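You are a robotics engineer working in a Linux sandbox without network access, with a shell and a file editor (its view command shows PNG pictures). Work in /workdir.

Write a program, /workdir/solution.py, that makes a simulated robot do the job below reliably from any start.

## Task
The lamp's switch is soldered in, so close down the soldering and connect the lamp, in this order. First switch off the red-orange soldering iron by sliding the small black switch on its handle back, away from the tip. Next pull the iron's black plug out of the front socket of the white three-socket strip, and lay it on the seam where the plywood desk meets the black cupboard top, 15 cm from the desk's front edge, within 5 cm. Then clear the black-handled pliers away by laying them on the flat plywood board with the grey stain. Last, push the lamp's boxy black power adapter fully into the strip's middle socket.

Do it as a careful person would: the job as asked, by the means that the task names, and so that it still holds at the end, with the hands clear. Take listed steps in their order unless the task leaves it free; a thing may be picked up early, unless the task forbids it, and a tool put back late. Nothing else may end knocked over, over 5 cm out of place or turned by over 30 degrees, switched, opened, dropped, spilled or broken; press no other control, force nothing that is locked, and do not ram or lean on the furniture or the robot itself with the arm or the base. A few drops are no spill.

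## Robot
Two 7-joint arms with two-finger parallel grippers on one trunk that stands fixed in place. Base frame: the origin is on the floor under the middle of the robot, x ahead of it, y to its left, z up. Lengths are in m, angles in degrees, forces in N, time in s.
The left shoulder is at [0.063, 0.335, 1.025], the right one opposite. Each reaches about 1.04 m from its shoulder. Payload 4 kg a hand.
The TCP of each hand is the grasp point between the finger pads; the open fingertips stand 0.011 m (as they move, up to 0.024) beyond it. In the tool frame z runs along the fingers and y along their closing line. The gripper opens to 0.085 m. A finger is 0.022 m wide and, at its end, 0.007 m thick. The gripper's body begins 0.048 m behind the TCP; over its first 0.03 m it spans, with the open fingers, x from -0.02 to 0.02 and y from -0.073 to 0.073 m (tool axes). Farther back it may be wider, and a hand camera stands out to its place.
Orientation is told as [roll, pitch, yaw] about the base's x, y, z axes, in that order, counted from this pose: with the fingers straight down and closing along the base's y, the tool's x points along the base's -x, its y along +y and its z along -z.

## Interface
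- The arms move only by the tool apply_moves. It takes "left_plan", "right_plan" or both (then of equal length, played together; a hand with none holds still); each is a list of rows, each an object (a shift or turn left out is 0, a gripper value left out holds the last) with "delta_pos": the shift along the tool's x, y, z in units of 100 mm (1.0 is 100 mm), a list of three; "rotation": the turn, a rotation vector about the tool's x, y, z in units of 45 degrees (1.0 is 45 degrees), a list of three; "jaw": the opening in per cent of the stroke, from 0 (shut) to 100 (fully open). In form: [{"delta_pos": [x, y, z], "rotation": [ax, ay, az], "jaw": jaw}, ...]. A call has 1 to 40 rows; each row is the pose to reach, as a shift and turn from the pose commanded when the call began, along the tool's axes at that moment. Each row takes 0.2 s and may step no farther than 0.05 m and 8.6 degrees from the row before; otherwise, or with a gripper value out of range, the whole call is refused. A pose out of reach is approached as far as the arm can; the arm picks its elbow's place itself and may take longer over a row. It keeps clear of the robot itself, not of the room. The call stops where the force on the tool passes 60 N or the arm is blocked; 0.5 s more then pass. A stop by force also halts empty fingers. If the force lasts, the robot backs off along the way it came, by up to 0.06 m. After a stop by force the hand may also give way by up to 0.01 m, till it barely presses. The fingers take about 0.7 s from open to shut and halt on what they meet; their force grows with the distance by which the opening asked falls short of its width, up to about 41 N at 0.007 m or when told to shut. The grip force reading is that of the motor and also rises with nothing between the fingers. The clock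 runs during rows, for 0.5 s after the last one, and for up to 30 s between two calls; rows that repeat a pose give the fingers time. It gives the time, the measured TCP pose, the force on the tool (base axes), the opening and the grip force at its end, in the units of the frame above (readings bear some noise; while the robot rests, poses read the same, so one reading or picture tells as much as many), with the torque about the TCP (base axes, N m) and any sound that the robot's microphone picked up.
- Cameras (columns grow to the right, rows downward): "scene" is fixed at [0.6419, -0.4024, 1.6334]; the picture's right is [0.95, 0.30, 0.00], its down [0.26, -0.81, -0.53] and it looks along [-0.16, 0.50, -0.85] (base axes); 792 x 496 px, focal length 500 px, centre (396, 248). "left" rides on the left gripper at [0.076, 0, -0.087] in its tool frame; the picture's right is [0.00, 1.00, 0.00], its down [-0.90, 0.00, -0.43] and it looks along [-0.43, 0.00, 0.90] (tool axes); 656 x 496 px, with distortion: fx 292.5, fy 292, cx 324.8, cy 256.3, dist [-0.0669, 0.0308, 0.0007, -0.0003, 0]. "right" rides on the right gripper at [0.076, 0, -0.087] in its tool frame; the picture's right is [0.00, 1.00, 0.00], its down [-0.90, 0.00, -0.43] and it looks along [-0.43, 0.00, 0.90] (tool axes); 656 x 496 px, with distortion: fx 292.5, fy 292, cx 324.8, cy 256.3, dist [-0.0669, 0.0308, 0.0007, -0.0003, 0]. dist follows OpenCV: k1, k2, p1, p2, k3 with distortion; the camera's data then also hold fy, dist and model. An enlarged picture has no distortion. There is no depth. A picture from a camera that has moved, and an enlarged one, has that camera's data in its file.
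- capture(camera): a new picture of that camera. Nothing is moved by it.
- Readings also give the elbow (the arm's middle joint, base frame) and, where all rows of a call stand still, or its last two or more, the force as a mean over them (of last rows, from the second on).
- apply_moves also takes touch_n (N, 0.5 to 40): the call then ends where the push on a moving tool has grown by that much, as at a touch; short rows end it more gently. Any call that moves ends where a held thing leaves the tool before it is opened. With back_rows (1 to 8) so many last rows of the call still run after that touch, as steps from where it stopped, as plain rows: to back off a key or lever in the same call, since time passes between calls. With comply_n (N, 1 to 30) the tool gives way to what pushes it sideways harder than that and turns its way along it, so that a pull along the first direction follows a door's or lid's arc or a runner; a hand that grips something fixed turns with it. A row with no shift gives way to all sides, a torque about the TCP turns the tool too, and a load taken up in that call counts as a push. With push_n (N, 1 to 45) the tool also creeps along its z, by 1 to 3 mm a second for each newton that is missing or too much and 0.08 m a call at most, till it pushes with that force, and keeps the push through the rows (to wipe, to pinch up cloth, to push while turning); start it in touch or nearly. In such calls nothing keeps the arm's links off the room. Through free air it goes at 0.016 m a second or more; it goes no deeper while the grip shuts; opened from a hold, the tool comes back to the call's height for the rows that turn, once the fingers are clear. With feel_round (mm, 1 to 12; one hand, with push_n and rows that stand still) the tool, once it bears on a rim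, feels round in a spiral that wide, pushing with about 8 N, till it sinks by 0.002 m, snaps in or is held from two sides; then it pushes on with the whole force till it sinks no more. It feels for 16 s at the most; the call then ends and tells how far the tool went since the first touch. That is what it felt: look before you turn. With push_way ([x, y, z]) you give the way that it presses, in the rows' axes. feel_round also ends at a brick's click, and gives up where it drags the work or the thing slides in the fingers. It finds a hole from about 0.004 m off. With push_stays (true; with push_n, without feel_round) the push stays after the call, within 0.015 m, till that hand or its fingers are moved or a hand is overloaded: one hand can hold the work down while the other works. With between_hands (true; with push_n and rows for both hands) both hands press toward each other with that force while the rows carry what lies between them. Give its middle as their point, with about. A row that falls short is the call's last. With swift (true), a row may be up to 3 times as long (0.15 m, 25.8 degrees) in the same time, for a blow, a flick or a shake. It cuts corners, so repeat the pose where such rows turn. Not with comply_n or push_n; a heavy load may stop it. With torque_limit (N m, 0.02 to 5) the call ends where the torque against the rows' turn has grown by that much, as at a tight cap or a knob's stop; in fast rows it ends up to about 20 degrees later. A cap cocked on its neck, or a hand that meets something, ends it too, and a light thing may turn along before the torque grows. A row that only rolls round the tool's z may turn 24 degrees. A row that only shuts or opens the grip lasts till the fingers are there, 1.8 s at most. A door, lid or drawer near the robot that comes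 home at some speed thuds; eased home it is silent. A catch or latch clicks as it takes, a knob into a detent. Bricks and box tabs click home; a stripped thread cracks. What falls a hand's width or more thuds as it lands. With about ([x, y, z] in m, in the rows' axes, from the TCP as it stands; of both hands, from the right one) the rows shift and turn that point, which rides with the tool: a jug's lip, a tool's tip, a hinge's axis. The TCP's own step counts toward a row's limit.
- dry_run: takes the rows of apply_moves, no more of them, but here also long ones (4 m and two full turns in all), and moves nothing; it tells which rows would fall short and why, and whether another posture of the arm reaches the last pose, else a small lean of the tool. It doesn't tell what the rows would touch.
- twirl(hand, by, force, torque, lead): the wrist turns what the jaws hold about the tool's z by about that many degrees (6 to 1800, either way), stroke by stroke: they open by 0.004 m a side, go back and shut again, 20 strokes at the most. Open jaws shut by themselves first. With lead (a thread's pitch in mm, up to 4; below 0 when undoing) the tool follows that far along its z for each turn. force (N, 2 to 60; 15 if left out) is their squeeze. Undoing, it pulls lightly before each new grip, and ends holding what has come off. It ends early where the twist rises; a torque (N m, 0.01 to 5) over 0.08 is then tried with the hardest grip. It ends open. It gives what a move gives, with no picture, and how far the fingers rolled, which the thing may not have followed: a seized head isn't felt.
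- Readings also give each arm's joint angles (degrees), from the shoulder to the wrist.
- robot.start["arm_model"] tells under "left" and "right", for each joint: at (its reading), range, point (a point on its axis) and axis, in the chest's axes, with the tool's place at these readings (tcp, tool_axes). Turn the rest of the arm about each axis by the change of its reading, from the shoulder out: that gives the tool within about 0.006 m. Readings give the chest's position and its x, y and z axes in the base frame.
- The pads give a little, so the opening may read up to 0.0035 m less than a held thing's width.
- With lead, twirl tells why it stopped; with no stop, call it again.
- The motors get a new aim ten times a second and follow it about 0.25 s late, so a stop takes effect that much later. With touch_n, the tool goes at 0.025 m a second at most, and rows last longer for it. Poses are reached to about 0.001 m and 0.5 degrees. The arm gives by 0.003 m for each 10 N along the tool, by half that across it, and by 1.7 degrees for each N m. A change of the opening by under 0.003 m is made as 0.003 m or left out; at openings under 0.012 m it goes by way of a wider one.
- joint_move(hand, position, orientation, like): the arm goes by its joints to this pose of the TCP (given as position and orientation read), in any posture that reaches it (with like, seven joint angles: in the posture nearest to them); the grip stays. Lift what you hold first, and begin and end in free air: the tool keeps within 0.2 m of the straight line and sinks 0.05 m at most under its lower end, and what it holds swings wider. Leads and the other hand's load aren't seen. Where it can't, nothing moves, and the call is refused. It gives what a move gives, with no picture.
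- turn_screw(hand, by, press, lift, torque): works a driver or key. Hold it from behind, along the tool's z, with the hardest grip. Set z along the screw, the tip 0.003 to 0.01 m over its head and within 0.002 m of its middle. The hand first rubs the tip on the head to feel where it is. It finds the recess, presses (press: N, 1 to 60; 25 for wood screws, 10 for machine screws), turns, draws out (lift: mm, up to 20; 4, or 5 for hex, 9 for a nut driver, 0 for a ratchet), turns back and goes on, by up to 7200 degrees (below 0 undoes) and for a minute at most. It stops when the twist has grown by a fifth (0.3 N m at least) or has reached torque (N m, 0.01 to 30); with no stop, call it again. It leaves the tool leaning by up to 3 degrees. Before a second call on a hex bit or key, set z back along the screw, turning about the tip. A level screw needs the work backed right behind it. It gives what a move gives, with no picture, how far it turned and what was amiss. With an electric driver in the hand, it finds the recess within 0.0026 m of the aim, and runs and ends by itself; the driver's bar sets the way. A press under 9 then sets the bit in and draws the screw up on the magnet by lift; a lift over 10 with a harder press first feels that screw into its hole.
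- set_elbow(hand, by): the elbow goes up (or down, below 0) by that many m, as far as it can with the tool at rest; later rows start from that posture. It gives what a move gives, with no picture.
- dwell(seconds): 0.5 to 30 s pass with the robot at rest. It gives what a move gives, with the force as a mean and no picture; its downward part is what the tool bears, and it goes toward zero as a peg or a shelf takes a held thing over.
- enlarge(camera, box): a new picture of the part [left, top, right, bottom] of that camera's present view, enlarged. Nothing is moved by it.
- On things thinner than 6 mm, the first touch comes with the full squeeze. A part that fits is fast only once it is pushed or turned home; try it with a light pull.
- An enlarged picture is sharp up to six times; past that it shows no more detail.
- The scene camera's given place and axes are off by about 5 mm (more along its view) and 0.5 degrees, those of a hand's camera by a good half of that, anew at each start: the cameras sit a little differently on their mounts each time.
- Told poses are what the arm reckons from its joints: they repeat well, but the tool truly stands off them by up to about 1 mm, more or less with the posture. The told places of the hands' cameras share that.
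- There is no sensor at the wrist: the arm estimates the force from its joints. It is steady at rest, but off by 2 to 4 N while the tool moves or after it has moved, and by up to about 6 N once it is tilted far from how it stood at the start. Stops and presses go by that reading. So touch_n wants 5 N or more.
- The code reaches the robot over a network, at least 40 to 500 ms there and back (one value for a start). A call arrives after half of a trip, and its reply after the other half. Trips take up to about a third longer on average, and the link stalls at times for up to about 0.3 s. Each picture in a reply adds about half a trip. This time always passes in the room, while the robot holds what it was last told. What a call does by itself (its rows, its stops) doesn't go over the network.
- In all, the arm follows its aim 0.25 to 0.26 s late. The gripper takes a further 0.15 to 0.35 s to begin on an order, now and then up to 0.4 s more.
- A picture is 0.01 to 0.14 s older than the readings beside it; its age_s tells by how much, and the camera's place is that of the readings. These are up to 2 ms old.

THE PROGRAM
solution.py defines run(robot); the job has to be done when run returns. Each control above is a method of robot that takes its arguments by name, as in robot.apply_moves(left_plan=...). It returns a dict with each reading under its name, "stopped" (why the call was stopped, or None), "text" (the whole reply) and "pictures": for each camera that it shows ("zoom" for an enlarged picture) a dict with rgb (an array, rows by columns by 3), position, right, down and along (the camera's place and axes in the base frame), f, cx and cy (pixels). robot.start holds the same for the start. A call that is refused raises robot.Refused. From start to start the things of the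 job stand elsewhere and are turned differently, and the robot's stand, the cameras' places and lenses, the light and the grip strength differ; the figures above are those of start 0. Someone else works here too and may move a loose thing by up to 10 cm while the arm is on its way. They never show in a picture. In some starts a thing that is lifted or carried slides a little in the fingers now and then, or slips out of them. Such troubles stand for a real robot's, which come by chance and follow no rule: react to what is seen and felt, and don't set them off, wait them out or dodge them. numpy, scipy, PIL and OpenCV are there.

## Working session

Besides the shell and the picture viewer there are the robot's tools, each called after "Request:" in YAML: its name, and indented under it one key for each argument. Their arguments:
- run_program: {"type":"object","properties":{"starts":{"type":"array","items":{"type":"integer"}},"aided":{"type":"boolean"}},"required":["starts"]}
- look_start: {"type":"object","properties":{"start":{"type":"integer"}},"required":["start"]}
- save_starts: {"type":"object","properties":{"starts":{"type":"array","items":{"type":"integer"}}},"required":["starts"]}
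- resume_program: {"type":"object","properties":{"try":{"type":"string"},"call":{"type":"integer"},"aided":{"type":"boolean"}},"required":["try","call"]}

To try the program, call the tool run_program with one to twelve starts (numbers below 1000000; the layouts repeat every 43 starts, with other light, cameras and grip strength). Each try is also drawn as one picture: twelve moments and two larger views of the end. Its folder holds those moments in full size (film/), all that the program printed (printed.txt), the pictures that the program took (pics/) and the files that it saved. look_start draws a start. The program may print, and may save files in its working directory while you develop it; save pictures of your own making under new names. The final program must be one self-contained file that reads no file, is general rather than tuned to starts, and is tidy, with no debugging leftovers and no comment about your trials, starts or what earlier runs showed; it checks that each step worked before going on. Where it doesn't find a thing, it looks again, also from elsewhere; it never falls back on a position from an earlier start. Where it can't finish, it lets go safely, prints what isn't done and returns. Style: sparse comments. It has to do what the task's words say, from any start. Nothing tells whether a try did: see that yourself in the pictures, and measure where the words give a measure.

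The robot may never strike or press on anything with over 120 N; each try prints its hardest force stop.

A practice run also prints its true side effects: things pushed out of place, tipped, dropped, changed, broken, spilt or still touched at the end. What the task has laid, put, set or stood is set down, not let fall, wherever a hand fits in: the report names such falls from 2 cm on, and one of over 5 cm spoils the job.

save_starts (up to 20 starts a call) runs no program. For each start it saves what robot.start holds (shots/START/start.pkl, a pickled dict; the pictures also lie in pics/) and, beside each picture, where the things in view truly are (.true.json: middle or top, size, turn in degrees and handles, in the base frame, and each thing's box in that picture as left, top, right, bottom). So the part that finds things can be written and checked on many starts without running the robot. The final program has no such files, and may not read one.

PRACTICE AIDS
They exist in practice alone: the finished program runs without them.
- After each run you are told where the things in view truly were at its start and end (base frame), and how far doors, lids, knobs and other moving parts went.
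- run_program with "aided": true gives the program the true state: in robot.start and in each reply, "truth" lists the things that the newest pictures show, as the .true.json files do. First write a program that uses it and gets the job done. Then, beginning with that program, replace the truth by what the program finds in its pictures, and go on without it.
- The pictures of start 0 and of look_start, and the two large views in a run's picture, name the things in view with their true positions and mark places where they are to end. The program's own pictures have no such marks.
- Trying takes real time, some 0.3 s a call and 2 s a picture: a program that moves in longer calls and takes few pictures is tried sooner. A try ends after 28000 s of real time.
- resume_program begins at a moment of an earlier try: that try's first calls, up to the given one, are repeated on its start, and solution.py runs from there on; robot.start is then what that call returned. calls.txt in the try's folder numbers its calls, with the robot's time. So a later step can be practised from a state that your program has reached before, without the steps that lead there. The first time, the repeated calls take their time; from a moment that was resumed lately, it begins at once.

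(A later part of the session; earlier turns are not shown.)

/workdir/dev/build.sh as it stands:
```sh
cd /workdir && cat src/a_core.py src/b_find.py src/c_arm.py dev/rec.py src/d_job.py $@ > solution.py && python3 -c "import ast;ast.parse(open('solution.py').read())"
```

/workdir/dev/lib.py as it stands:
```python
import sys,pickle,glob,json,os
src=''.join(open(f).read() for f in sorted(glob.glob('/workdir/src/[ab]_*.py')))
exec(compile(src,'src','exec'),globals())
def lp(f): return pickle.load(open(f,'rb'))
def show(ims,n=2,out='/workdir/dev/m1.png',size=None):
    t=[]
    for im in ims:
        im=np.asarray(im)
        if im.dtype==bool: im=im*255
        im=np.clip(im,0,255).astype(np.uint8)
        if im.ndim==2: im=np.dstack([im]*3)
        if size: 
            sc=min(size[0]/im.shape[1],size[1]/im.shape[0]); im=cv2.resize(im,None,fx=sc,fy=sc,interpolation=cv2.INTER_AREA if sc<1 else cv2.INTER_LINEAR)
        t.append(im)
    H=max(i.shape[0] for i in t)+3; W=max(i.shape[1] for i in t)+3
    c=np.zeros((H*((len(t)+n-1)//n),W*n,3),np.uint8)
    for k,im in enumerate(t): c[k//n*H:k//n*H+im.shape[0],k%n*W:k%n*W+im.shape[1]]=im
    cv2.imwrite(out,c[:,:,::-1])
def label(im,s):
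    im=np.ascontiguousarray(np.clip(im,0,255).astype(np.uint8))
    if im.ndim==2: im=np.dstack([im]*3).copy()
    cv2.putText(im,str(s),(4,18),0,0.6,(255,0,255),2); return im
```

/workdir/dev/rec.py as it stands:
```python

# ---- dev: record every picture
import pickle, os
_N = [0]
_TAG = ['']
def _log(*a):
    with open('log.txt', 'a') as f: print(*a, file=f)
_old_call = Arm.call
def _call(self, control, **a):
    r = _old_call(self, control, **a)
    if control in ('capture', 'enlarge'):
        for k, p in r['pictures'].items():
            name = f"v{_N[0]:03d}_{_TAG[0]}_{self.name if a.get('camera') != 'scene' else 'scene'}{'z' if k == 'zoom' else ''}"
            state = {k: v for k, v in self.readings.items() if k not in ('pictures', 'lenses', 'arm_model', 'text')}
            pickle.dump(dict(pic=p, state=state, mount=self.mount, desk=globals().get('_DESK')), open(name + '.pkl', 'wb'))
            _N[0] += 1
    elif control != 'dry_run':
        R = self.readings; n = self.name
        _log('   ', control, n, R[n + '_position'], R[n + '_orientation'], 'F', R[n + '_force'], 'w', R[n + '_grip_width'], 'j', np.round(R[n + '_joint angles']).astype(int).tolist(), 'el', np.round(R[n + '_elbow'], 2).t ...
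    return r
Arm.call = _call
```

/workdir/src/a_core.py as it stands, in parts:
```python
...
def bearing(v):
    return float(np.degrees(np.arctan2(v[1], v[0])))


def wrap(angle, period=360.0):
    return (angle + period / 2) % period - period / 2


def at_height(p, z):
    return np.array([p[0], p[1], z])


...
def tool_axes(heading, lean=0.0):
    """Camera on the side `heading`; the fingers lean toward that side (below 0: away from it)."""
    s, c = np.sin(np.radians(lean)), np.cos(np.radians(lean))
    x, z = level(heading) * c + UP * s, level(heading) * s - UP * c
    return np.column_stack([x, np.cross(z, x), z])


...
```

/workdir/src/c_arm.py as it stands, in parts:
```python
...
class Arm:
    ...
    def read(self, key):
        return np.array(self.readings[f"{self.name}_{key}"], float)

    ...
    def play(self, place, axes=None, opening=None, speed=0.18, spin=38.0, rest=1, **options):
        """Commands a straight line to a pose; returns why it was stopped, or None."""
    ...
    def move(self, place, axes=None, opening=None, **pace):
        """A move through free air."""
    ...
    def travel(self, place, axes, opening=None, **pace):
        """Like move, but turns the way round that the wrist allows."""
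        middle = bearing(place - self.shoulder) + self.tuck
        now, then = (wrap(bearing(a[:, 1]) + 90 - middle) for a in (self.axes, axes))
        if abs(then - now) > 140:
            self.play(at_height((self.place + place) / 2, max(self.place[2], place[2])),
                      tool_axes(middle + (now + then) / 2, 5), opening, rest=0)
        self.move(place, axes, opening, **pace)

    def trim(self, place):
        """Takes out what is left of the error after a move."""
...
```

```bash
cd /workdir && cat runs/013_start2/log.txt; echo; cat runs/013_start15/log.txt; ls runs/013_start2
```

```text
== survey
    joint_move right [0.5003, -0.2398, 1.1201] [0.1, 11.8, -179.9] F [-1.7, -0.2, -1.2] w 0.0853 j [4, 10, -11, 83, 5, 76, -16] el [0.14, -0.33, 1.44] 
    apply_moves right [0.5002, -0.2399, 1.1201] [-0.2, 12.3, -180.0] F [-1.0, -0.6, -0.9] w 0.0853 j [4, 10, -11, 83, 5, 75, -16] el [0.13, -0.33, 1.44] 
    joint_move left [0.5001, 0.2397, 1.1206] [0.0, 12.0, -180.0] F [-0.4, 0.9, 0.9] w 0.0853 j [-129, -15, -126, 82, -13, 77, 3] el [0.12, 0.23, 1.43] 
    apply_moves left [0.4995, 0.2406, 1.1192] [0.0, 12.0, -179.9] F [-0.4, 1.0, 1.0] w 0.0853 j [-129, -15, -125, 82, -13, 77, 3] el [0.12, 0.23, 1.43] 
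    apply_moves right [0.4599, -0.2, 1.1204] [-0.1, 12.3, -179.9] F [-2.3, -0.4, -0.2] w 0.0853 j [9, 7, -14, 87, 6, 75, -24] el [0.11, -0.33, 1.44] 
    apply_moves right [0.66, -0.2006, 1.1201] [-0.2, 12.2, -179.9] F [-1.2, -0.3, -1.1] w 0.0853 j [9, 35, -10, 45, 9, 88, -16] el [0.3, -0.3, 1.37] 
    apply_moves left [0.4594, 0.2006, 1.1191] [0.0, 12.0, -179.9] F [0.3, 1.4, 0.0] w 0.0853 j [-119, -10, -127, 86, -6, 75, -8] el [0.08, 0.25, 1.44] 
    apply_moves left [0.6602, 0.2, 1.1188] [0.0, 11.8, -179.9] F [-0.3, 0.0, 1.8] w 0.0853 j [-152, -39, -134, 44, -29, 92, 3] el [0.29, 0.19, 1.35] 
    apply_moves right [0.4389, -0.3002, 1.0992] [-0.2, 12.4, 180.0] F [-0.4, 0.5, -0.2] w 0.0853 j [-4, 1, -9, 97, 1, 70, -5] el [0.06, -0.34, 1.45] 
    apply_moves left [0.7296, 0.2523, 0.9434] [0.2, 7.9, -179.9] F [-0.9, -0.7, 0.3] w 0.0853 j [-161, -54, -138, 48, -34, 79, 10] el [0.38, 0.2, 1.27] 
    apply_moves left [0.7357, 0.2168, 0.861] [5.9, 13.5, -138.8] F [-1.4, -0.5, 0.8] w 0.0853 j [-149, -59, -129, 62, -42, 62, -28] el [0.36, 0.13, 1.24] 
    apply_moves left [0.7814, 0.1996, 0.8887] [11.6, 5.0, -78.6] F [-2.2, -0.4, 0.8] w 0.0853 j [-156, -68, -120, 31, -47, 83, -99] el [0.41, 0.15, 1.17] 
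    apply_moves left [0.7924, 0.2439, 0.9592] [5.2, -11.4, -19.9] F [-1.0, -1.8, 0.5] w 0.0853 j [-162, -64, -116, 28, -56, 89, -153] el [0.42, 0.2, 1.2] 
    apply_moves left [0.8058, 0.2588, 0.8728] [-0.2, -27.9, -4.8] F [-1.1, -0.2, 0.7] w 0.0853 j [-152, -63, -117, 66, -71, 56, -142] el [0.38, 0.14, 1.21] 
    apply_moves left [0.8067, 0.2589, 0.9731] [-0.1, -27.9, -4.8] F [-1.1, -0.5, -0.7] w 0.0853 j [-152, -58, -112, 57, -66, 67, -149] el [0.37, 0.15, 1.24] 
socket namespace(place=array([0.7939945 , 0.25929032, 0.78124543]), along=array([0.99999786, 0.00206912, 0.        ])) mount [-0.00200327  0.00046363  0.00481897  0.22025801 -0.20152144 -0.09652893] desk 0.7512454341072733
== switch_off
    apply_moves left [0.7641, 0.2234, 0.9722] [-5.7, -20.4, 19.3] F [-1.5, 0.7, 0.4] w 0.0853 j [-145, -66, -89, 56, -78, 84, -176] el [0.37, 0.1, 1.19] 
    apply_moves left [0.759, 0.2263, 0.97] [-6.8, -20.5, 21.7] F [-1.5, 0.0, 0.5] w 0.0853 j [-144, -70, -79, 58, -87, 89, -175] el [0.38, 0.09, 1.16] 
    apply_moves left [0.7591, 0.2263, 0.9703] [-6.8, -20.4, 21.7] F [-1.4, 0.0, 0.7] w 0.0853 j [-144, -70, -79, 58, -87, 89, -175] el [0.38, 0.09, 1.16] 

== survey
    joint_move right [0.5004, -0.2401, 1.12] [0.2, 11.8, -179.8] F [1.1, 1.1, -1.8] w 0.0852 j [7, 10, -8, 83, 5, 76, -15] el [0.14, -0.33, 1.44] 
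    apply_moves right [0.4997, -0.2401, 1.1197] [0.0, 12.3, -179.9] F [-1.3, 0.9, -0.4] w 0.0852 j [7, 10, -8, 83, 4, 75, -15] el [0.13, -0.33, 1.44] 
    set_elbow left [0.462, 0.2871, 1.0339] [0.0, -0.1, 0.0] F [-0.7, 0.6, 0.8] w 0.0852 j [147, -18, 131, 94, 14, 74, 162] el [0.17, 0.39, 1.43] 
    apply_moves left [0.4017, 0.2919, 1.0996] [0.0, -0.1, 0.0] F [-0.1, 0.0, 1.0] w 0.0852 j [127, -6, 118, 94, 5, 83, 170] el [0.09, 0.35, 1.44] 
    joint_move left [0.5004, 0.2402, 1.1203] [0.1, 12.1, 179.8] F [-0.2, 0.1, 0.1] w 0.0852 j [58, 13, 58, 85, -12, 76, 0] el [0.12, 0.25, 1.43] 
    apply_moves left [0.4997, 0.2398, 1.1197] [-0.1, 11.9, -179.8] F [-1.0, 0.1, -1.0] w 0.0852 j [58, 14, 59, 84, -11, 76, 0] el [0.12, 0.25, 1.43] 
    apply_moves right [0.4593, -0.1996, 1.1198] [-0.1, 12.3, 179.7] F [1.6, 0.3, -0.8] w 0.0852 j [12, 6, -10, 88, 6, 75, -24] el [0.11, -0.33, 1.44] 
    apply_moves right [0.6598, -0.2, 1.1198] [-0.2, 12.2, 179.7] F [0.5, 0.5, 0.3] w 0.0852 j [11, 35, -7, 46, 7, 88, -16] el [0.3, -0.29, 1.37] 
    apply_moves left [0.4597, 0.1995, 1.1194] [-0.1, 12.0, -179.8] F [0.3, 0.3, 0.7] w 0.0852 j [70, 8, 57, 89, -4, 75, -13] el [0.09, 0.27, 1.44] 
    apply_moves left [0.6605, 0.2005, 1.1192] [-0.1, 11.9, -179.8] F [-0.5, 0.3, 0.3] w 0.0852 j [32, 39, 50, 46, -30, 92, 2] el [0.29, 0.19, 1.35] 
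    apply_moves right [0.4395, -0.2999, 1.0992] [-0.2, 12.4, 179.6] F [-1.1, 0.7, -1.2] w 0.0852 j [-1, 1, -6, 97, 1, 70, -6] el [0.06, -0.34, 1.45] 
    apply_moves left [0.6295, 0.3044, 0.943] [-0.1, 8.0, -179.9] F [0.3, -0.3, 0.6] w 0.0852 j [29, 40, 48, 80, -33, 66, 22] el [0.3, 0.2, 1.34] 
    apply_moves left [0.6377, 0.2686, 0.8559] [5.5, 13.9, -138.8] F [-0.3, 0.6, -0.3] w 0.0852 j [41, 49, 56, 91, -46, 49, -14] el [0.31, 0.13, 1.3] 
    apply_moves left [0.6832, 0.249, 0.8837] [11.7, 5.8, -78.4] F [0.9, -0.8, -1.6] w 0.0852 j [42, 60, 69, 72, -51, 70, -80] el [0.34, 0.09, 1.23] 
    apply_moves left [0.7048, 0.2904, 0.9529] [5.1, -7.0, -19.6] F [-0.2, -1.0, -0.1] w 0.0852 j [32, 59, 77, 59, -59, 87, -135] el [0.38, 0.15, 1.23] 
    apply_moves left [0.7065, 0.3064, 0.8682] [2.3, -28.1, -5.2] F [0.4, -0.6, 1.5] w 0.0852 j [41, 59, 74, 94, -83, 55, -121] el [0.34, 0.1, 1.23] 
    apply_moves left [0.7068, 0.306, 0.968] [2.4, -28.0, -5.2] F [0.0, -0.2, -0.4] w 0.0852 j [42, 52, 80, 87, -71, 63, -130] el [0.32, 0.11, 1.28] 
socket namespace(place=array([0.69423151, 0.30907877, 0.78074644]), along=array([ 9.99999897e-01, -4.54575323e-04,  0.00000000e+00])) mount [-0.00240223  0.00239881  0.00076909 -0.23039287  0.13385054  0.02485802] desk 0.7507464373454467
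== switch_off
    apply_moves left [0.6344, 0.2482, 0.9689] [-5.5, -14.6, 36.1] F [0.6, 0.3, 0.6] w 0.0852 j [48, 74, 115, 83, -82, 102, -176] el [0.34, 0.04, 1.13] 
    apply_moves left [0.6293, 0.2503, 0.9675] [-6.6, -14.4, 37.4] F [0.8, 0.7, 1.1] w 0.0852 j [47, 77, 119, 85, -86, 106, -175] el [0.35, 0.04, 1.12] 
    apply_moves left [0.6293, 0.2502, 0.9674] [-6.5, -14.4, 37.4] F [0.6, 0.8, 1.1] w 0.0852 j [47, 77, 119, 85, -86, 106, -175] el [0.35, 0.04, 1.12] 
calls.txt
film
film.png
log.txt
pics
printed.txt
solution.py
v000_survey_right.pkl
v001_survey_right.pkl
v002_survey_left.pkl
v003_survey_left.pkl
v004_survey_leftz.pkl
v005_survey_leftz.pkl
v006_survey_leftz.pkl
v007_survey_leftz.pkl
v008_survey_leftz.pkl
```

```bash
cd /workdir && python3 - <<'E'
s=open('src/c_arm.py').read()
old=s[s.index("        middle = bearing(place - self.shoulder) + self.tuck"):s.index("        self.move(place, axes, opening, **pace)\n\n    def trim")]
new='''        now, then = (bearing(a[:, 1]) + 90 for a in (self.axes, axes))
        sweep = wrap(bearing(place - self.shoulder) - bearing(self.place - self.shoulder))
        untwisted = now + sweep + self.side * self.read("joint angles")[6]
        then = untwisted + wrap(then - untwisted)
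        if abs(then - now) > 140:
            self.play(at_height((self.place + place) / 2, max(self.place[2], place[2])),
                      tool_axes((now + then) / 2, 5), opening, rest=0)
'''
s=s.replace(old,new)
open('src/c_arm.py','w').write(s)
E
sh dev/build.sh
```

```text
(no output)
```

Request:
run_program:
  starts: [2,15]
  aided: true

```text
start 2: the program crashed; ended at 108 s after 58 calls; force stops 0; side effects: soldering iron plug is still touched; picture: runs/014_start2/film.png
truly, at the start (base frame, m): soldering iron switch middle [0.518, -0.054, 0.784], slid to 0.007 (shut 0.0, open 0.007); soldering iron plug middle [0.705, 0.26, 0.783], turned -180.0 degrees; flat-nose pliers middle [0.624, -0.299, 0.756], turned -90.0 degrees; plywood offcut middle [0.78, 0.02, 0.759], turned -90.0 degrees; lamp power adapter middle [0.566, 0.225, 0.77], turned -58.0 degrees; socket middle [0.795, 0.26, 0.776], turned 180.0 degrees; wired switch rocker middle [0.492, -0.229, 0.765], turned to -8.0 degrees (shut -8.0, open 8.0); wired rocker switch middle [0.498, -0.222, 0.759], turned -36.0 degrees; pliers handle middle [0.618, -0.36, 0.755], turned to 41.0 degrees (shut 0.0, open 44.0); switch feed wire middle [0.487, -0.223, 0.741]; switch wire middle [0.535, -0.194, 0.755]; lamp return wire middle [0.533, -0.189, 0.754]; twisted wire joint middle [0.483, -0.188, 0.751], turned 134.0 degrees; threaded heat-shrink sleeve middle [0.479, -0.224, 0.732], turned 165.0 degrees; threaded heat-shrink sleeve middle [0.559, -0.189, 0.757], turned -147.0 degrees; supply return wire middle [0.481, -0.207, 0.737]
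truly, at the end (base frame, m): soldering iron switch middle [0.518, -0.047, 0.784], slid to 0.0 (shut 0.0, open 0.007); soldering iron plug middle [0.702, 0.26, 0.839], turned -180.0 degrees; flat-nose pliers middle [0.624, -0.299, 0.756], turned -90.0 degrees; plywood offcut middle [0.78, 0.02, 0.759], turned -90.0 degrees; lamp power adapter middle [0.566, 0.225, 0.77], turned -58.0 degrees; socket middle [0.795, 0.26, 0.776], turned 180.0 degrees; soldering iron cord middle [0.626, 0.382, 0.766]; heat gun plug middle [0.885, 0.26, 0.783], turned 180.0 degrees; pine drawer middle [0.698, 0.41, 0.619], slid to 0.0 (shut 0.0, open 0.36); heat gun cord middle [0.929, 0.409, 0.757]; heat gun middle [0.9, 0.033, 0.772], turned -90.0 degrees; heat gun switch middle [0.9, 0.035, 0.797], slid to 0.0 (shut 0.0, open 0.009); solder wire middle [0.61, -0.034, 0.751]; wired switch rocker middle [0.492, -0.229, 0.765], turned to -8.0 degrees (shut -8.0, open 8.0); soldering iron middle [0.519, -0.04, 0.766], turned -95.0 degrees; wired rocker switch middle [0.498, -0.222, 0.759], turned -36.0 degrees
truly, parts that move: soldering iron switch slides from 0 (shut) to 7 (open) mm: 7 at the start, -0 to 7 on the way, 0 at the end; wired switch rocker turns from -8 (shut) to 8 (open) degrees: -8 at the start, -8 to -8 on the way, -8 at the end; pliers handle turns from 0 (shut) to 44 (open) degrees: 41 at the start, 41 to 41 on the way, 41 at the end; heat gun switch slides from 0 (shut) to 9 (open) mm: 0 at the start, 0 to 0 on the way, 0 at the end; pine drawer slides from 0 (shut) to 360 (open) mm: 0 at the start, 0 to 0 on the way, 0 at the end
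Traceback (most recent call last):
  File "solution.py", line 842, in run
    step()
    ~~~~^^
  File "solution.py", line 748, in unplug
    arm.move(place + 0.032 * UP, speed=0.015)
    ~~~~~~~~^^^^^^^^^^^^^^^^^^^^^^^^^^^^^^^^^
  File "solution.py", line 512, in move
    raise Missed(f"the {self.name} hand didn't get to its place")
<run_path>.Missed: the left hand didn't get to its place

start 15: the program crashed; ended at 238 s after 127 calls; force stops 1, the hardest at 76 N; side effects: none; picture: runs/014_start15/film.png
truly, at the start (base frame, m): soldering iron switch middle [0.418, -0.004, 0.784], slid to 0.007 (shut 0.0, open 0.007); soldering iron plug middle [0.605, 0.31, 0.783], turned -180.0 degrees; flat-nose pliers middle [0.524, -0.249, 0.756], turned -90.0 degrees; plywood offcut middle [0.68, 0.07, 0.759], turned -90.0 degrees; lamp power adapter middle [0.466, 0.275, 0.77], turned -58.0 degrees; socket middle [0.695, 0.31, 0.776], turned 180.0 degrees; soldering iron middle [0.42, 0.011, 0.766], turned -96.0 degrees; wired switch rocker middle [0.392, -0.179, 0.765], turned to -8.0 degrees (shut -8.0, open 8.0); lamp return wire middle [0.433, -0.139, 0.754]; switch wire middle [0.435, -0.144, 0.755]; wired rocker switch middle [0.398, -0.172, 0.759], turned -36.0 degrees; threaded heat-shrink sleeve middle [0.459, -0.139, 0.757], turned -147.0 degrees; threaded heat-shrink sleeve middle [0.455, -0.135, 0.753], turned -164.0 degrees; lamp lead fork middle [0.477, -0.121, 0.756], turned -131.0 degrees; solder spool middle [0.524, -0.043, 0.763], turned -20.0 degrees; supply return wire middle [0.381, -0.157, 0.737]
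truly, at the end (base frame, m): soldering iron switch middle [0.42, 0.003, 0.784], slid to 0.0 (shut 0.0, open 0.007); soldering iron plug middle [0.555, 0.235, 0.771], turned -179.0 degrees; flat-nose pliers middle [0.655, 0.066, 0.774], turned -8.0 degrees; plywood offcut middle [0.68, 0.07, 0.759], turned -90.0 degrees; lamp power adapter middle [0.696, 0.31, 0.786], turned 0.0 degrees; socket middle [0.695, 0.31, 0.776], turned 180.0 degrees; heat gun plug middle [0.785, 0.31, 0.783], turned 180.0 degrees; soldering iron cord middle [0.519, 0.406, 0.755]; heat gun cord middle [0.829, 0.459, 0.757]; heat gun middle [0.8, 0.083, 0.772], turned -90.0 degrees; heat gun switch middle [0.8, 0.085, 0.797], slid to 0.0 (shut 0.0, open 0.009); pliers handle middle [0.715, 0.051, 0.773], turned to 40.2 degrees (shut 0.0, open 44.0); supply lead middle [0.471, 0.08, 0.739]; solder wire middle [0.51, 0.016, 0.751]; wired switch rocker middle [0.395, -0.181, 0.766], turned to -8.0 degrees (shut -8.0, open 8.0); wired rocker switch middle [0.399, -0.173, 0.759], turned -35.0 degrees
truly, parts that move: soldering iron switch slides from 0 (shut) to 7 (open) mm: 7 at the start, -0 to 7 on the way, 0 at the end; wired switch rocker turns from -8 (shut) to 8 (open) degrees: -8 at the start, -8 to -8 on the way, -8 at the end; pliers handle turns from 0 (shut) to 44 (open) degrees: 41 at the start, 40.2 to 41 on the way, 40.2 at the end; heat gun switch slides from 0 (shut) to 9 (open) mm: 0 at the start, 0 to 0 on the way, 0 at the end
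Traceback (most recent call last):
  File "solution.py", line 842, in run
    step()
    ~~~~^^
  File "solution.py", line 833, in plug_in
    arm.let_go(0.02)
    ~~~~~~~~~~^^^^^^
  File "solution.py", line 551, in let_go
    self.move(self.place - 0.025 * self.axes[:, 2] + 0.005 * UP, speed=0.06)
    ~~~~~~~~~^^^^^^^^^^^^^^^^^^^^^^^^^^^^^^^^^^^^^^^^^^^^^^^^^^^^^^^^^^^^^^^
  File "solution.py", line 512, in move
    raise Missed(f"the {self.name} hand didn't get to its place")
<run_path>.Missed: the left hand didn't get to its place
```

```bash
cd /workdir && sed -n '/== switch_off/,$p' runs/014_start2/log.txt | cut -c1-230
```

```text
== switch_off
    apply_moves left [0.6318, 0.1172, 0.9727] [-0.2, 5.1, -92.4] F [-0.6, -0.4, -0.8] w 0.0853 j [-140, -55, -120, 48, -40, 94, -87] el [0.32, 0.1, 1.26] 
    apply_moves left [0.4577, -0.0235, 0.9716] [-0.1, 7.8, 179.9] F [-1.1, -0.4, 0.6] w 0.0853 j [-111, -36, -132, 80, -24, 68, -22] el [0.13, 0.09, 1.36] 
    apply_moves right [0.4396, -0.3, 1.0999] [-0.2, 12.3, -180.0] F [-0.4, 0.0, -0.1] w 0.0853 j [-4, 1, -9, 97, 1, 70, -5] el [0.06, -0.34, 1.45] 
    apply_moves left [0.5297, 0.0677, 0.8358] [-0.1, -35.0, -96.3] F [0.8, -0.2, 0.0] w 0.0551 j [-149, -50, -140, 94, -70, 73, -44] el [0.33, 0.15, 1.29] 
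    apply_moves left [0.525, 0.0271, 0.7785] [-0.1, -35.0, -96.4] F [-0.4, 0.8, -0.1] w 0.0551 j [-146, -56, -144, 94, -76, 68, -42] el [0.34, 0.12, 1.26] 
    apply_moves left [0.5251, 0.0271, 0.7785] [-0.1, -35.0, -96.5] F [-0.7, 0.7, -0.2] w 0.031 j [-146, -56, -144, 94, -76, 68, -42] el [0.34, 0.12, 1.26] 
    apply_moves right [0.456, -0.0468, 0.9286] [0.2, 8.3, 173.9] F [-0.4, -0.2, 0.3] w 0.0853 j [28, 28, -16, 95, 17, 54, -58] el [0.23, -0.24, 1.4] 
    apply_moves right [0.5172, -0.0523, 0.8613] [0.0, 0.0, 174.8] F [-0.8, 0.1, -1.5] w 0.0 j [21, 42, -17, 83, 14, 58, -47] el [0.32, -0.23, 1.34] 
    apply_moves right [0.517, -0.0519, 0.8188] [-0.1, 0.1, 174.8] F [-2.4, 0.7, 1.0] w 0.0 j [22, 45, -16, 85, 14, 52, -48] el [0.34, -0.22, 1.32] 
    apply_moves right [0.5178, -0.0518, 0.8107] [-0.1, 0.1, 174.8] F [-2.4, 0.0, 1.4] w 0.0 j [22, 46, -16, 85, 15, 50, -48] el [0.34, -0.22, 1.32] stopped in row 11 (right hand): the force on the tool changed by as much as was as
    apply_moves right [0.5177, -0.0518, 0.8192] [-0.1, 0.2, 174.8] F [-1.5, 0.5, -0.6] w 0.0 j [22, 45, -16, 85, 14, 52, -48] el [0.34, -0.22, 1.32] 
    apply_moves right [0.515, -0.0722, 0.8164] [-0.1, 0.2, 174.8] F [-0.9, -0.2, -0.7] w 0.0 j [20, 44, -16, 88, 14, 50, -46] el [0.34, -0.24, 1.33] 
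    apply_moves right [0.5162, -0.0719, 0.8082] [-0.1, 0.1, 174.8] F [-1.4, -0.3, -1.0] w 0.0 j [20, 45, -16, 88, 15, 49, -46] el [0.34, -0.23, 1.32] 
    apply_moves right [0.5146, -0.0725, 0.8082] [-0.1, 0.2, 174.8] F [-1.2, 0.0, -1.7] w 0.0 j [20, 45, -16, 88, 15, 48, -46] el [0.34, -0.23, 1.32] 
    apply_moves right [0.5173, -0.0538, 0.8083] [0.5, 0.1, 174.6] F [-3.0, -10.6, 1.7] w 0.0 j [23, 46, -15, 85, 14, 51, -48] el [0.34, -0.22, 1.32] 
    apply_moves right [0.5162, -0.0571, 0.8084] [0.1, 0.2, 174.7] F [-1.7, -2.7, -0.8] w 0.0 j [22, 46, -15, 86, 14, 50, -47] el [0.34, -0.22, 1.32] 
    apply_moves right [0.5153, -0.0564, 0.8683] [-0.1, 0.2, 174.8] F [-2.1, 0.3, 0.1] w 0.0 j [22, 41, -16, 83, 12, 58, -46] el [0.32, -0.24, 1.35] 
    apply_moves right [0.4552, -0.0467, 0.9283] [0.1, 8.3, 174.9] F [-0.5, 0.8, -1.8] w 0.0853 j [29, 27, -14, 95, 16, 54, -56] el [0.23, -0.24, 1.4] 
    apply_moves right [0.4393, -0.3004, 1.0997] [-0.2, 12.1, 179.7] F [-2.5, -0.9, -0.8] w 0.0853 j [-2, 1, -7, 97, 1, 70, -6] el [0.07, -0.34, 1.45] 
    apply_moves left [0.5251, 0.0271, 0.7786] [-0.1, -34.9, -96.4] F [0.2, 0.3, -0.2] w 0.0511 j [-146, -56, -144, 94, -76, 68, -42] el [0.34, 0.12, 1.26] 
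    apply_moves left [0.5265, 0.0414, 0.8038] [0.0, -34.9, -96.4] F [0.6, -0.7, 0.5] w 0.0511 j [-147, -53, -142, 95, -74, 70, -43] el [0.34, 0.13, 1.27] 
    apply_moves left [0.527, 0.0415, 0.8743] [0.0, -34.9, -96.4] F [0.9, 1.3, -1.8] w 0.0511 j [-146, -46, -139, 92, -68, 74, -50] el [0.3, 0.14, 1.31] 
    apply_moves left [0.4583, -0.0098, 0.9725] [0.2, 7.7, 179.7] F [0.3, 0.5, 0.0] w 0.0853 j [-112, -34, -134, 82, -23, 67, -20] el [0.14, 0.1, 1.37] 
socket namespace(place=array([0.79405599, 0.25915335, 0.78123737]), along=array([0.99999833, 0.0018252 , 0.        ])) mount [-0.00179787  0.00052924  0.00490166  0.2596527  -0.28218181 -0.09656236] desk 0.7512373723764318
== unplug
    apply_moves left [0.6433, 0.2599, 0.9837] [0.0, 7.9, -180.0] F [-1.7, -0.5, 1.0] w 0.0853 j [-154, -40, -137, 69, -28, 73, 14] el [0.3, 0.19, 1.34] 
    apply_moves left [0.7049, 0.259, 0.8662] [-0.2, -0.2, -89.9] F [-0.1, -1.3, 0.5] w 0.0601 j [-158, -63, -126, 49, -47, 85, -74] el [0.4, 0.18, 1.21] 
    apply_moves left [0.704, 0.2589, 0.8054] [-0.3, -0.2, -90.0] F [-2.4, -0.3, 1.6] w 0.0601 j [-158, -67, -127, 53, -49, 78, -72] el [0.41, 0.17, 1.19] 
    apply_moves left [0.7049, 0.2588, 0.8065] [0.0, 0.1, -90.0] F [0.5, 0.2, 1.2] w 0.036 j [-157, -67, -127, 54, -49, 78, -72] el [0.41, 0.17, 1.19] 
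    apply_moves left [0.7044, 0.2583, 0.8082] [-0.4, 0.4, -90.1] F [16.7, -3.6, -22.3] w 0.036 j [-157, -67, -126, 53, -49, 79, -72] el [0.41, 0.16, 1.19] 
    apply_moves left [0.701, 0.2597, 0.8602] [-0.5, -0.2, -89.7] F [-0.1, -0.4, -7.5] w 0.036 j [-158, -63, -127, 51, -46, 84, -74] el [0.4, 0.18, 1.21] 
```

```bash
cd /workdir && sed -n '/== unplug/,$p' runs/014_start15/log.txt | cut -c1-420
```

```text
== unplug
    apply_moves left [0.5422, 0.3111, 0.9829] [0.6, 8.1, -179.6] F [0.8, -0.1, -0.1] w 0.0852 j [37, 27, 52, 94, -26, 63, 21] el [0.22, 0.22, 1.4] 
    apply_moves left [0.542, 0.3081, 0.984] [0.1, 7.9, -179.7] F [0.7, 0.9, 0.6] w 0.0852 j [38, 27, 53, 94, -26, 63, 20] el [0.22, 0.22, 1.4] 
    apply_moves left [0.6037, 0.3088, 0.8659] [-0.2, 0.1, -90.1] F [0.4, 0.5, 0.7] w 0.0601 j [34, 55, 64, 82, -50, 75, -56] el [0.35, 0.14, 1.26] 
    apply_moves left [0.6037, 0.309, 0.8057] [-0.2, 0.1, -90.2] F [0.6, -0.5, 0.5] w 0.0601 j [33, 59, 60, 85, -53, 68, -53] el [0.37, 0.14, 1.24] 
    apply_moves left [0.6046, 0.309, 0.8064] [0.1, 0.1, -90.2] F [2.3, 0.4, 0.8] w 0.036 j [33, 59, 60, 85, -53, 68, -53] el [0.37, 0.14, 1.24] 
    apply_moves left [0.6036, 0.3086, 0.838] [0.1, 0.0, -90.2] F [2.5, 0.8, -0.8] w 0.036 j [34, 56, 63, 84, -52, 71, -54] el [0.36, 0.14, 1.25] 
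    apply_moves left [0.5557, 0.2471, 0.8388] [0.0, 0.0, -90.2] F [1.7, -0.5, -0.2] w 0.036 j [45, 54, 65, 93, -52, 68, -57] el [0.31, 0.1, 1.27] 
    apply_moves left [0.5561, 0.2467, 0.8042] [-0.1, -34.7, -89.7] F [-0.2, -1.6, -0.1] w 0.036 j [15, 55, 44, 96, -70, 79, -31] el [0.4, 0.24, 1.26] 
    apply_moves left [0.5558, 0.2468, 0.7915] [-0.1, -34.7, -89.7] F [-1.8, -2.9, -0.3] w 0.036 j [15, 56, 44, 96, -72, 78, -30] el [0.4, 0.24, 1.25] stopped in row 8 (left hand): the force on the tool changed by as much as was asked; the commanded pose now li
    apply_moves left [0.5559, 0.2468, 0.7917] [-0.1, -34.7, -89.7] F [-0.6, -1.6, -0.2] w 0.0476 j [15, 56, 44, 96, -72, 78, -30] el [0.4, 0.24, 1.25] 
    apply_moves left [0.5558, 0.2612, 0.8168] [-0.1, -34.7, -89.7] F [-0.9, -1.3, 0.0] w 0.0476 j [14, 54, 45, 95, -69, 81, -31] el [0.39, 0.25, 1.27] 
    apply_moves left [0.5559, 0.2615, 0.8875] [-0.1, -34.7, -89.7] F [-0.6, -1.8, -0.6] w 0.0476 j [16, 47, 49, 92, -64, 86, -38] el [0.36, 0.25, 1.31] 
    apply_moves left [0.494, 0.2342, 0.9539] [-0.1, 8.3, 179.9] F [0.1, -1.0, -1.2] w 0.0852 j [51, 24, 52, 104, -22, 54, 9] el [0.17, 0.2, 1.41] 
socket namespace(place=array([0.69434214, 0.3091779 , 0.78048155]), along=array([9.99999986e-01, 1.67368981e-04, 0.00000000e+00])) mount [-0.00209969  0.00197503  0.00084598 -0.29560296  0.07372195  0.00414255] desk 0.7504815490870264
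== clear_pliers
    apply_moves left [0.4394, 0.299, 1.1006] [-0.2, 12.0, 179.9] F [0.9, 1.4, 0.1] w 0.0852 j [62, -1, 56, 98, 2, 70, -6] el [0.07, 0.34, 1.45] 
    apply_moves right [0.6164, 0.0663, 0.9725] [0.1, 8.0, -179.7] F [1.2, -1.5, -1.9] w 0.0852 j [35, 53, -10, 37, 13, 84, -41] el [0.34, -0.14, 1.28] 
    apply_moves right [0.4677, -0.2746, 0.9535] [0.0, 8.1, -179.7] F [-0.2, -0.4, -1.9] w 0.0852 j [0, 15, -10, 108, 5, 49, -13] el [0.17, -0.34, 1.43] 
    apply_moves right [0.495, -0.2345, 0.8361] [0.0, 26.0, 158.3] F [-0.8, -1.9, -0.7] w 0.036 j [49, 31, 33, 126, 12, 9, -56] el [0.21, -0.17, 1.38] 
    apply_moves right [0.4941, -0.2341, 0.7838] [0.1, 26.0, 158.3] F [0.6, -1.0, 1.3] w 0.036 j [48, 39, 31, 128, 10, -1, -58] el [0.25, -0.14, 1.35] 
    apply_moves right [0.4948, -0.2336, 0.7764] [0.0, 26.0, 158.3] F [0.6, -0.2, -2.1] w 0.036 j [47, 41, 31, 128, 10, -2, -58] el [0.25, -0.13, 1.34] stopped in row 8 (right hand): the force on the tool changed by as much as was asked; the commanded pose now l
    apply_moves right [0.4956, -0.2331, 0.7775] [0.0, 26.0, 158.3] F [0.9, 0.6, -2.2] w 0.036 j [47, 40, 31, 127, 10, -2, -58] el [0.25, -0.13, 1.34] 
    apply_moves right [0.4945, -0.2337, 0.7773] [0.0, 26.0, 158.3] F [1.5, 0.7, -3.0] w 0.036 j [47, 40, 31, 128, 10, -2, -58] el [0.25, -0.13, 1.34] 
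    apply_moves right [0.4945, -0.2337, 0.7773] [0.1, 26.0, 158.3] F [1.7, 1.2, -2.7] w 0.0185 j [47, 40, 31, 128, 10, -2, -58] el [0.25, -0.13, 1.34] 
    apply_moves right [0.4944, -0.2335, 0.8268] [-0.1, 26.0, 158.3] F [0.9, -0.5, -3.2] w 0.0185 j [49, 32, 33, 126, 11, 7, -56] el [0.21, -0.16, 1.38] 
    apply_moves right [0.6361, 0.0394, 0.8274] [-0.1, 26.1, -120.6] F [0.6, 1.9, -1.3] w 0.0185 j [7, 56, -39, 78, 31, 33, 12] el [0.4, -0.3, 1.26] 
    apply_moves right [0.6358, 0.04, 0.7957] [0.1, 26.3, -120.5] F [0.8, -0.8, -1.2] w 0.0185 j [8, 58, -36, 79, 32, 29, 11] el [0.41, -0.29, 1.25] stopped in row 16 (right hand): the force on the tool changed by as much as was asked; the commanded pose now 
    apply_moves right [0.6358, 0.04, 0.7957] [0.1, 26.3, -120.5] F [1.3, -0.4, -1.4] w 0.0348 j [8, 58, -36, 79, 32, 29, 11] el [0.41, -0.29, 1.25] 
    apply_moves right [0.6299, 0.0304, 0.8228] [0.1, 26.3, -120.5] F [0.3, 1.9, 1.4] w 0.0348 j [6, 55, -38, 81, 31, 31, 12] el [0.4, -0.3, 1.27] 
    apply_moves right [0.6299, 0.03, 0.8926] [0.1, 26.3, -120.5] F [-0.7, -1.1, -1.4] w 0.0348 j [5, 50, -42, 77, 28, 40, 13] el [0.38, -0.31, 1.3] 
    apply_moves right [0.6199, 0.0683, 0.9714] [-0.3, 8.0, -179.8] F [-0.6, 0.1, -1.2] w 0.0848 j [33, 54, -17, 36, 19, 85, -43] el [0.35, -0.15, 1.27] 
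    apply_moves right [0.4397, -0.3006, 1.0986] [-0.1, 12.1, 179.9] F [1.2, 0.1, -1.0] w 0.0848 j [-11, 1, -16, 97, 2, 70, -6] el [0.07, -0.34, 1.45] 
socket namespace(place=array([0.69434214, 0.3091779 , 0.78048155]), along=array([9.99999986e-01, 1.67368981e-04, 0.00000000e+00])) mount [-0.00209969  0.00197503  0.00084598 -0.29560296  0.07372195  0.00414255] desk 0.7504815490870264
== plug_in
    apply_moves left [0.4153, 0.268, 0.9737] [-0.4, 7.8, 179.8] F [1.4, -0.7, -0.6] w 0.0852 j [58, 8, 53, 116, -7, 52, -1] el [0.1, 0.28, 1.44] 
    apply_moves left [0.4956, 0.2357, 0.8666] [-0.1, 50.4, -49.5] F [1.9, -1.1, -0.6] w 0.0824 j [48, 77, 72, 57, -27, 111, -120] el [0.34, 0.03, 1.11] 
    apply_moves left [0.4864, 0.247, 0.8082] [-0.1, 50.4, -49.6] F [1.1, 1.3, 0.1] w 0.0824 j [49, 82, 70, 62, -30, 105, -121] el [0.34, 0.02, 1.08] 
    apply_moves left [0.4811, 0.2524, 0.7872] [-0.2, 50.4, -49.6] F [0.8, -1.4, -0.1] w 0.0824 j [50, 83, 70, 63, -31, 102, -121] el [0.34, 0.02, 1.07] 
    apply_moves left [0.4819, 0.2531, 0.7874] [-0.1, 50.3, -49.6] F [1.2, -1.6, -0.5] w 0.0824 j [49, 83, 70, 63, -31, 102, -121] el [0.34, 0.02, 1.07] 
    apply_moves left [0.4825, 0.2521, 0.7873] [-0.1, 50.3, -49.6] F [1.3, -0.4, -0.8] w 0.0824 j [49, 83, 70, 63, -31, 102, -121] el [0.34, 0.02, 1.07] 
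    apply_moves left [0.4816, 0.2515, 0.7871] [-0.1, 50.3, -49.6] F [1.5, -0.8, -0.7] w 0.0824 j [50, 83, 70, 63, -31, 102, -121] el [0.34, 0.02, 1.07] 
    apply_moves left [0.4816, 0.2515, 0.7873] [0.0, 50.4, -49.5] F [1.7, -0.9, -0.8] w 0.0624 j [50, 83, 70, 63, -31, 102, -121] el [0.34, 0.02, 1.07] 
    apply_moves left [0.4819, 0.2518, 0.8574] [0.0, 50.3, -49.5] F [2.3, 0.8, 0.5] w 0.0624 j [50, 77, 73, 64, -27, 107, -118] el [0.33, 0.02, 1.11] 
    apply_moves left [0.5792, 0.2807, 0.8809] [0.1, -39.8, -0.2] F [-0.1, 0.5, -0.8] w 0.062 j [59, 53, 81, 129, -110, 50, -92] el [0.24, 0.04, 1.27] 
    apply_moves left [0.6772, 0.3094, 0.8636] [0.1, -39.8, -0.3] F [0.0, 0.7, -1.7] w 0.062 j [46, 59, 74, 112, -109, 50, -99] el [0.32, 0.08, 1.24] 
    apply_moves left [0.6769, 0.3097, 0.8378] [0.1, -39.8, -0.2] F [0.7, 0.1, 0.6] w 0.062 j [45, 62, 73, 113, -114, 51, -96] el [0.33, 0.07, 1.22] 
    apply_moves left [0.6775, 0.3084, 0.8375] [0.1, -39.8, -0.3] F [0.2, -0.1, 0.3] w 0.062 j [45, 62, 72, 113, -114, 51, -96] el [0.33, 0.07, 1.22] 
    apply_moves left [0.6766, 0.3096, 0.8373] [0.1, -39.8, -0.3] F [-0.4, 0.3, -0.6] w 0.062 j [45, 62, 72, 113, -114, 51, -96] el [0.33, 0.07, 1.22] 
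    apply_moves left [0.6781, 0.3091, 0.8377] [0.1, -39.8, -0.3] F [-0.6, 0.6, 0.3] w 0.062 j [45, 62, 72, 113, -114, 51, -96] el [0.33, 0.07, 1.22] 
    apply_moves left [0.6784, 0.3093, 0.8369] [-0.1, -40.2, -0.1] F [-1.5, 1.5, 2.3] w 0.062 j [45, 62, 72, 113, -115, 51, -95] el [0.33, 0.07, 1.21] stopped in row 6 (left hand): the force on the tool changed by as much as was asked; the commanded pose now li
    apply_moves left [0.6725, 0.3105, 0.8229] [-1.7, -41.8, 1.1] F [0.8, 0.4, 0.1] w 0.062 j [44, 64, 70, 116, -122, 53, -90] el [0.34, 0.07, 1.2] stopped in row 3 (left hand): it sank and bears again, or is held from two sides; the commanded pose is now th
t: 228.0
left_position: [0.6725, 0.3105, 0.8229]
left_orientation: [-1.7, -41.8, 1.1]
left_force: [0.8, 0.4, 0.1]
left_mean force: [-1.91, 0.01, 7.17]
left_wrist_torque: [0.1, -0.02, -0.06]
left_grip_width: 0.062
left_grip_force: 41.0
left_joint angles: [44.3, 63.8, 70.3, 116.1, -121.6, 52.9, -90.0]
left_elbow: [0.3389, 0.0719, 1.2049]
right_position: [0.44, -0.3002, 1.0985]
right_orientation: [0.0, 12.0, 179.9]
right_force: [1.7, -0.5, -0.4]
right_mean force: [1.67, -0.13, 0.36]
right_wrist_torque: [0.01, 0.21, 0.12]
right_grip_width: 0.0848
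right_grip_force: 0.0
right_joint angles: [-10.8, 1.3, -16.3, 96.9, 1.6, 69.9, -5.9]
right_elbow: [0.0671, -0.3371, 1.4451]
left joints allow a turn about the tool's z of: [330.0, -160.0]
the left tool went since the first touch: [-0.006, 0.0014, -0.0138]
chest position: [-0.0001, 0.0002, 1.0247]
chest axes: [[1.0, 0.0, 0.0], [0.0, 1.0, 0.0], [0.0, 0.0, 1.0]]
stopped in row 3 (left hand): it sank and bears again, or is held from two sides; the commanded pose is now the measured one
    apply_moves left [0.6754, 0.3098, 0.8023] [-1.6, -44.0, 1.0] F [-10.6, -2.7, 40.5] w 0.0624 j [44, 68, 68, 117, -130, 55, -86] el [0.35, 0.07, 1.18] 
t: 232.2
left_position: [0.6754, 0.3098, 0.8023]
left_orientation: [-1.6, -44.0, 1.0]
left_force: [-10.6, -2.7, 40.5]
left_mean force: [-10.41, -2.06, 32.15]
left_wrist_torque: [0.39, -0.45, 0.08]
left_grip_width: 0.0624
left_grip_force: 41.5
left_joint angles: [43.8, 67.5, 68.3, 117.2, -129.7, 54.6, -85.5]
left_elbow: [0.3491, 0.066, 1.1799]
right_position: [0.4391, -0.3008, 1.099]
right_orientation: [-0.1, 12.1, 179.9]
right_force: [2.9, 0.3, -0.3]
right_mean force: [2.39, -0.17, -0.48]
right_wrist_torque: [-0.08, 0.38, 0.1]
right_grip_width: 0.0848
right_grip_force: 0.3
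right_joint angles: [-10.8, 1.3, -16.3, 96.9, 1.6, 69.9, -5.9]
right_elbow: [0.0671, -0.3371, 1.4451]
left joints allow a turn about the tool's z of: [320.0, -160.0]
chest position: [-0.001, -0.0004, 1.0247]
chest axes: [[1.0, 0.0, 0.0011], [0.0, 1.0, 0.0005], [-0.0011, -0.0005, 1.0]]
heard: snap
depth 0.03129738950944738
    apply_moves left [0.6754, 0.3098, 0.8022] [-1.5, -43.9, 0.8] F [-0.9, -0.3, 1.9] w 0.0832 j [44, 67, 68, 117, -130, 54, -85] el [0.35, 0.07, 1.18] 
    apply_moves left [0.6654, 0.3097, 0.793] [-1.3, -42.6, 0.8] F [23.3, 2.9, -11.1] w 0.084 j [44, 67, 67, 118, -129, 54, -84] el [0.35, 0.07, 1.18] 
    apply_moves left [0.6621, 0.311, 0.798] [-2.0, -42.9, 1.0] F [0.1, 0.3, 0.1] w 0.0796 j [44, 67, 68, 119, -129, 55, -84] el [0.35, 0.07, 1.19] stopped in row 4 (left hand): the force on the tool passed its limit at 76 N (the readings are from after the 
```

View /workdir/runs/014_start15/film.png

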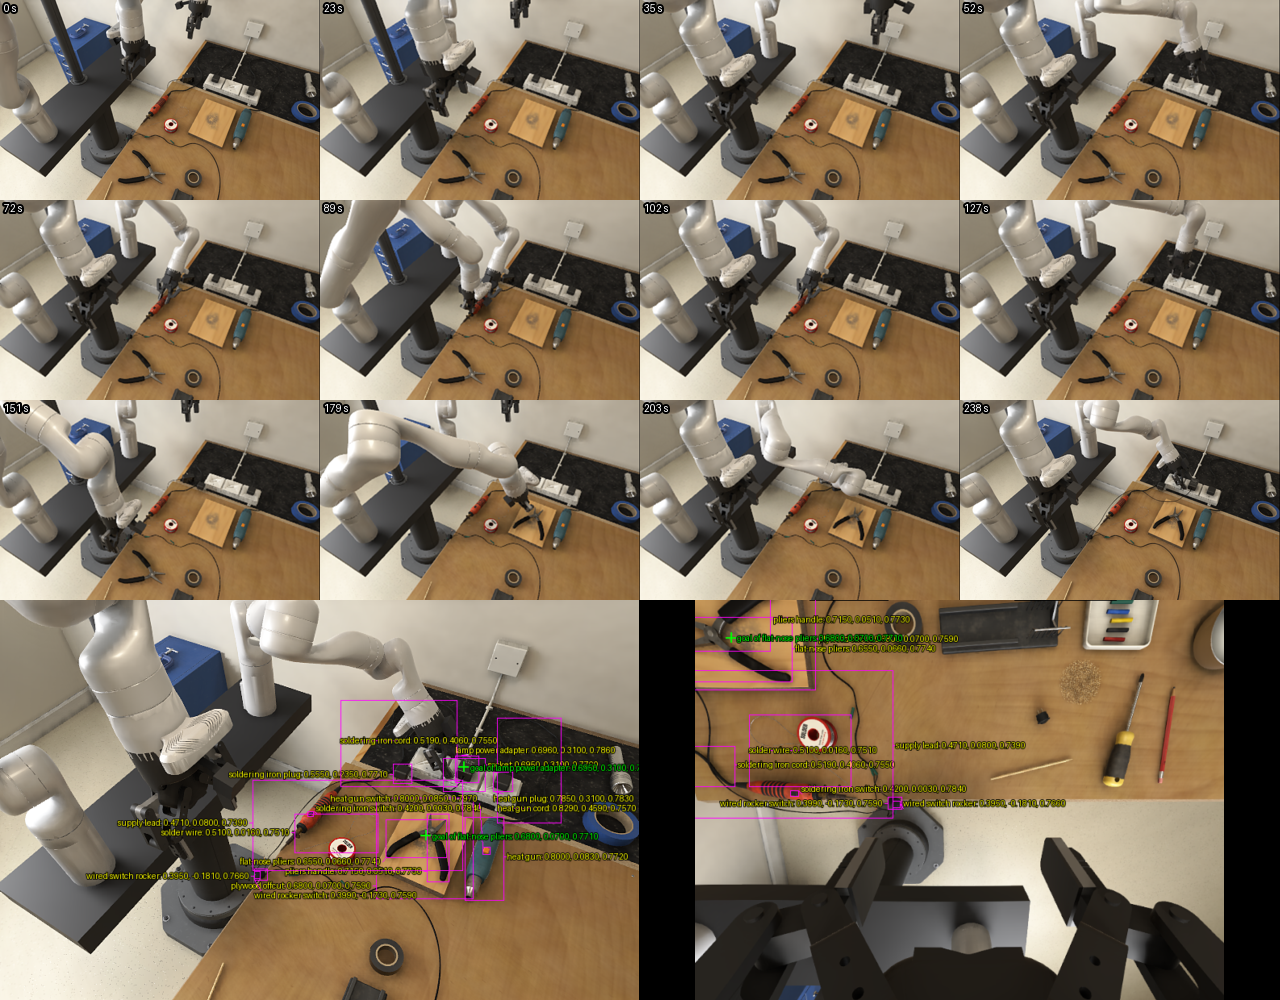

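```bash
cd /workdir && ls runs/014_start15/*.pkl | tr '\n' ' '; python3 - <<'E'
exec(open('dev/lib.py').read())
fs=sorted(glob.glob('runs/014_start15/v*plug_in*.pkl'))
show([label(lp(f)['pic']['rgb'],os.path.basename(f)[:4]) for f in fs],3,size=(520,400))
E
tail -12 runs/014_start15/calls.txt | cut -c1-260; cat runs/014_start15/printed.txt | head
```

```text
runs/014_start15/v000_survey_right.pkl runs/014_start15/v001_survey_right.pkl runs/014_start15/v002_survey_left.pkl runs/014_start15/v003_survey_left.pkl runs/014_start15/v004_survey_leftz.pkl runs/014_start15/v005_survey_leftz.pkl runs/014_start15/v006_survey_leftz.pkl runs/014_start15/v007_survey_leftz.pkl runs/014_start15/v008_survey_leftz.pkl runs/014_start15/v009_switch_off_leftz.pkl runs/014_start15/v010_switch_off_rightz.pkl runs/014_start15/v011_switch_off_rightz.pkl runs/014_start15/v012_switch_off_leftz.pkl runs/014_start15/v013_unplug_leftz.pkl runs/014_start15/v014_unplug_left.pkl runs/014_start15/v015_unplug_left.pkl runs/014_start15/v016_unplug_leftz.pkl runs/014_start15/v017_clear_pliers_rightz.pkl runs/014_start15/v018_clear_pliers_rightz.pkl runs/014_start15/v019_clear_pliers_right.pkl runs/014_start15/v020_clear_pliers_right.pkl runs/014_start15/v021_clear_pliers_right.pkl runs/014_start15/v022_clear_pliers_right.pkl runs/014_start15/v023_clear_pliers_rightz.pkl runs/014_start15/v024_plug_in_leftz.pkl runs/014_start15/v025_plug_in_left.pkl runs/014_start15/v026_plug_in_leftz.pkl runs/014_start15/v027_plug_in_leftz.pkl runs/014_start15/v028_plug_in_leftz.pkl runs/014_start15/v029_plug_in_leftz.pkl runs/014_start15/v030_plug_in_left.pkl runs/014_start15/v031_plug_in_left.pkl runs/014_start15/v032_plug_in_left.pkl 116 216.8 s apply_moves
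117 217.9 s apply_moves
118 218.2 s enlarge
119 220.4 s apply_moves
120 220.6 s capture
121 228.0 s apply_moves
122 228.2 s capture
123 232.2 s apply_moves
124 232.4 s capture
125 234.8 s apply_moves
126 236.8 s apply_moves
127 238.2 s apply_moves
Traceback (most recent call last):
  File "solution.py", line 842, in run
    step()
    ~~~~^^
  File "solution.py", line 833, in plug_in
    arm.let_go(0.02)
```

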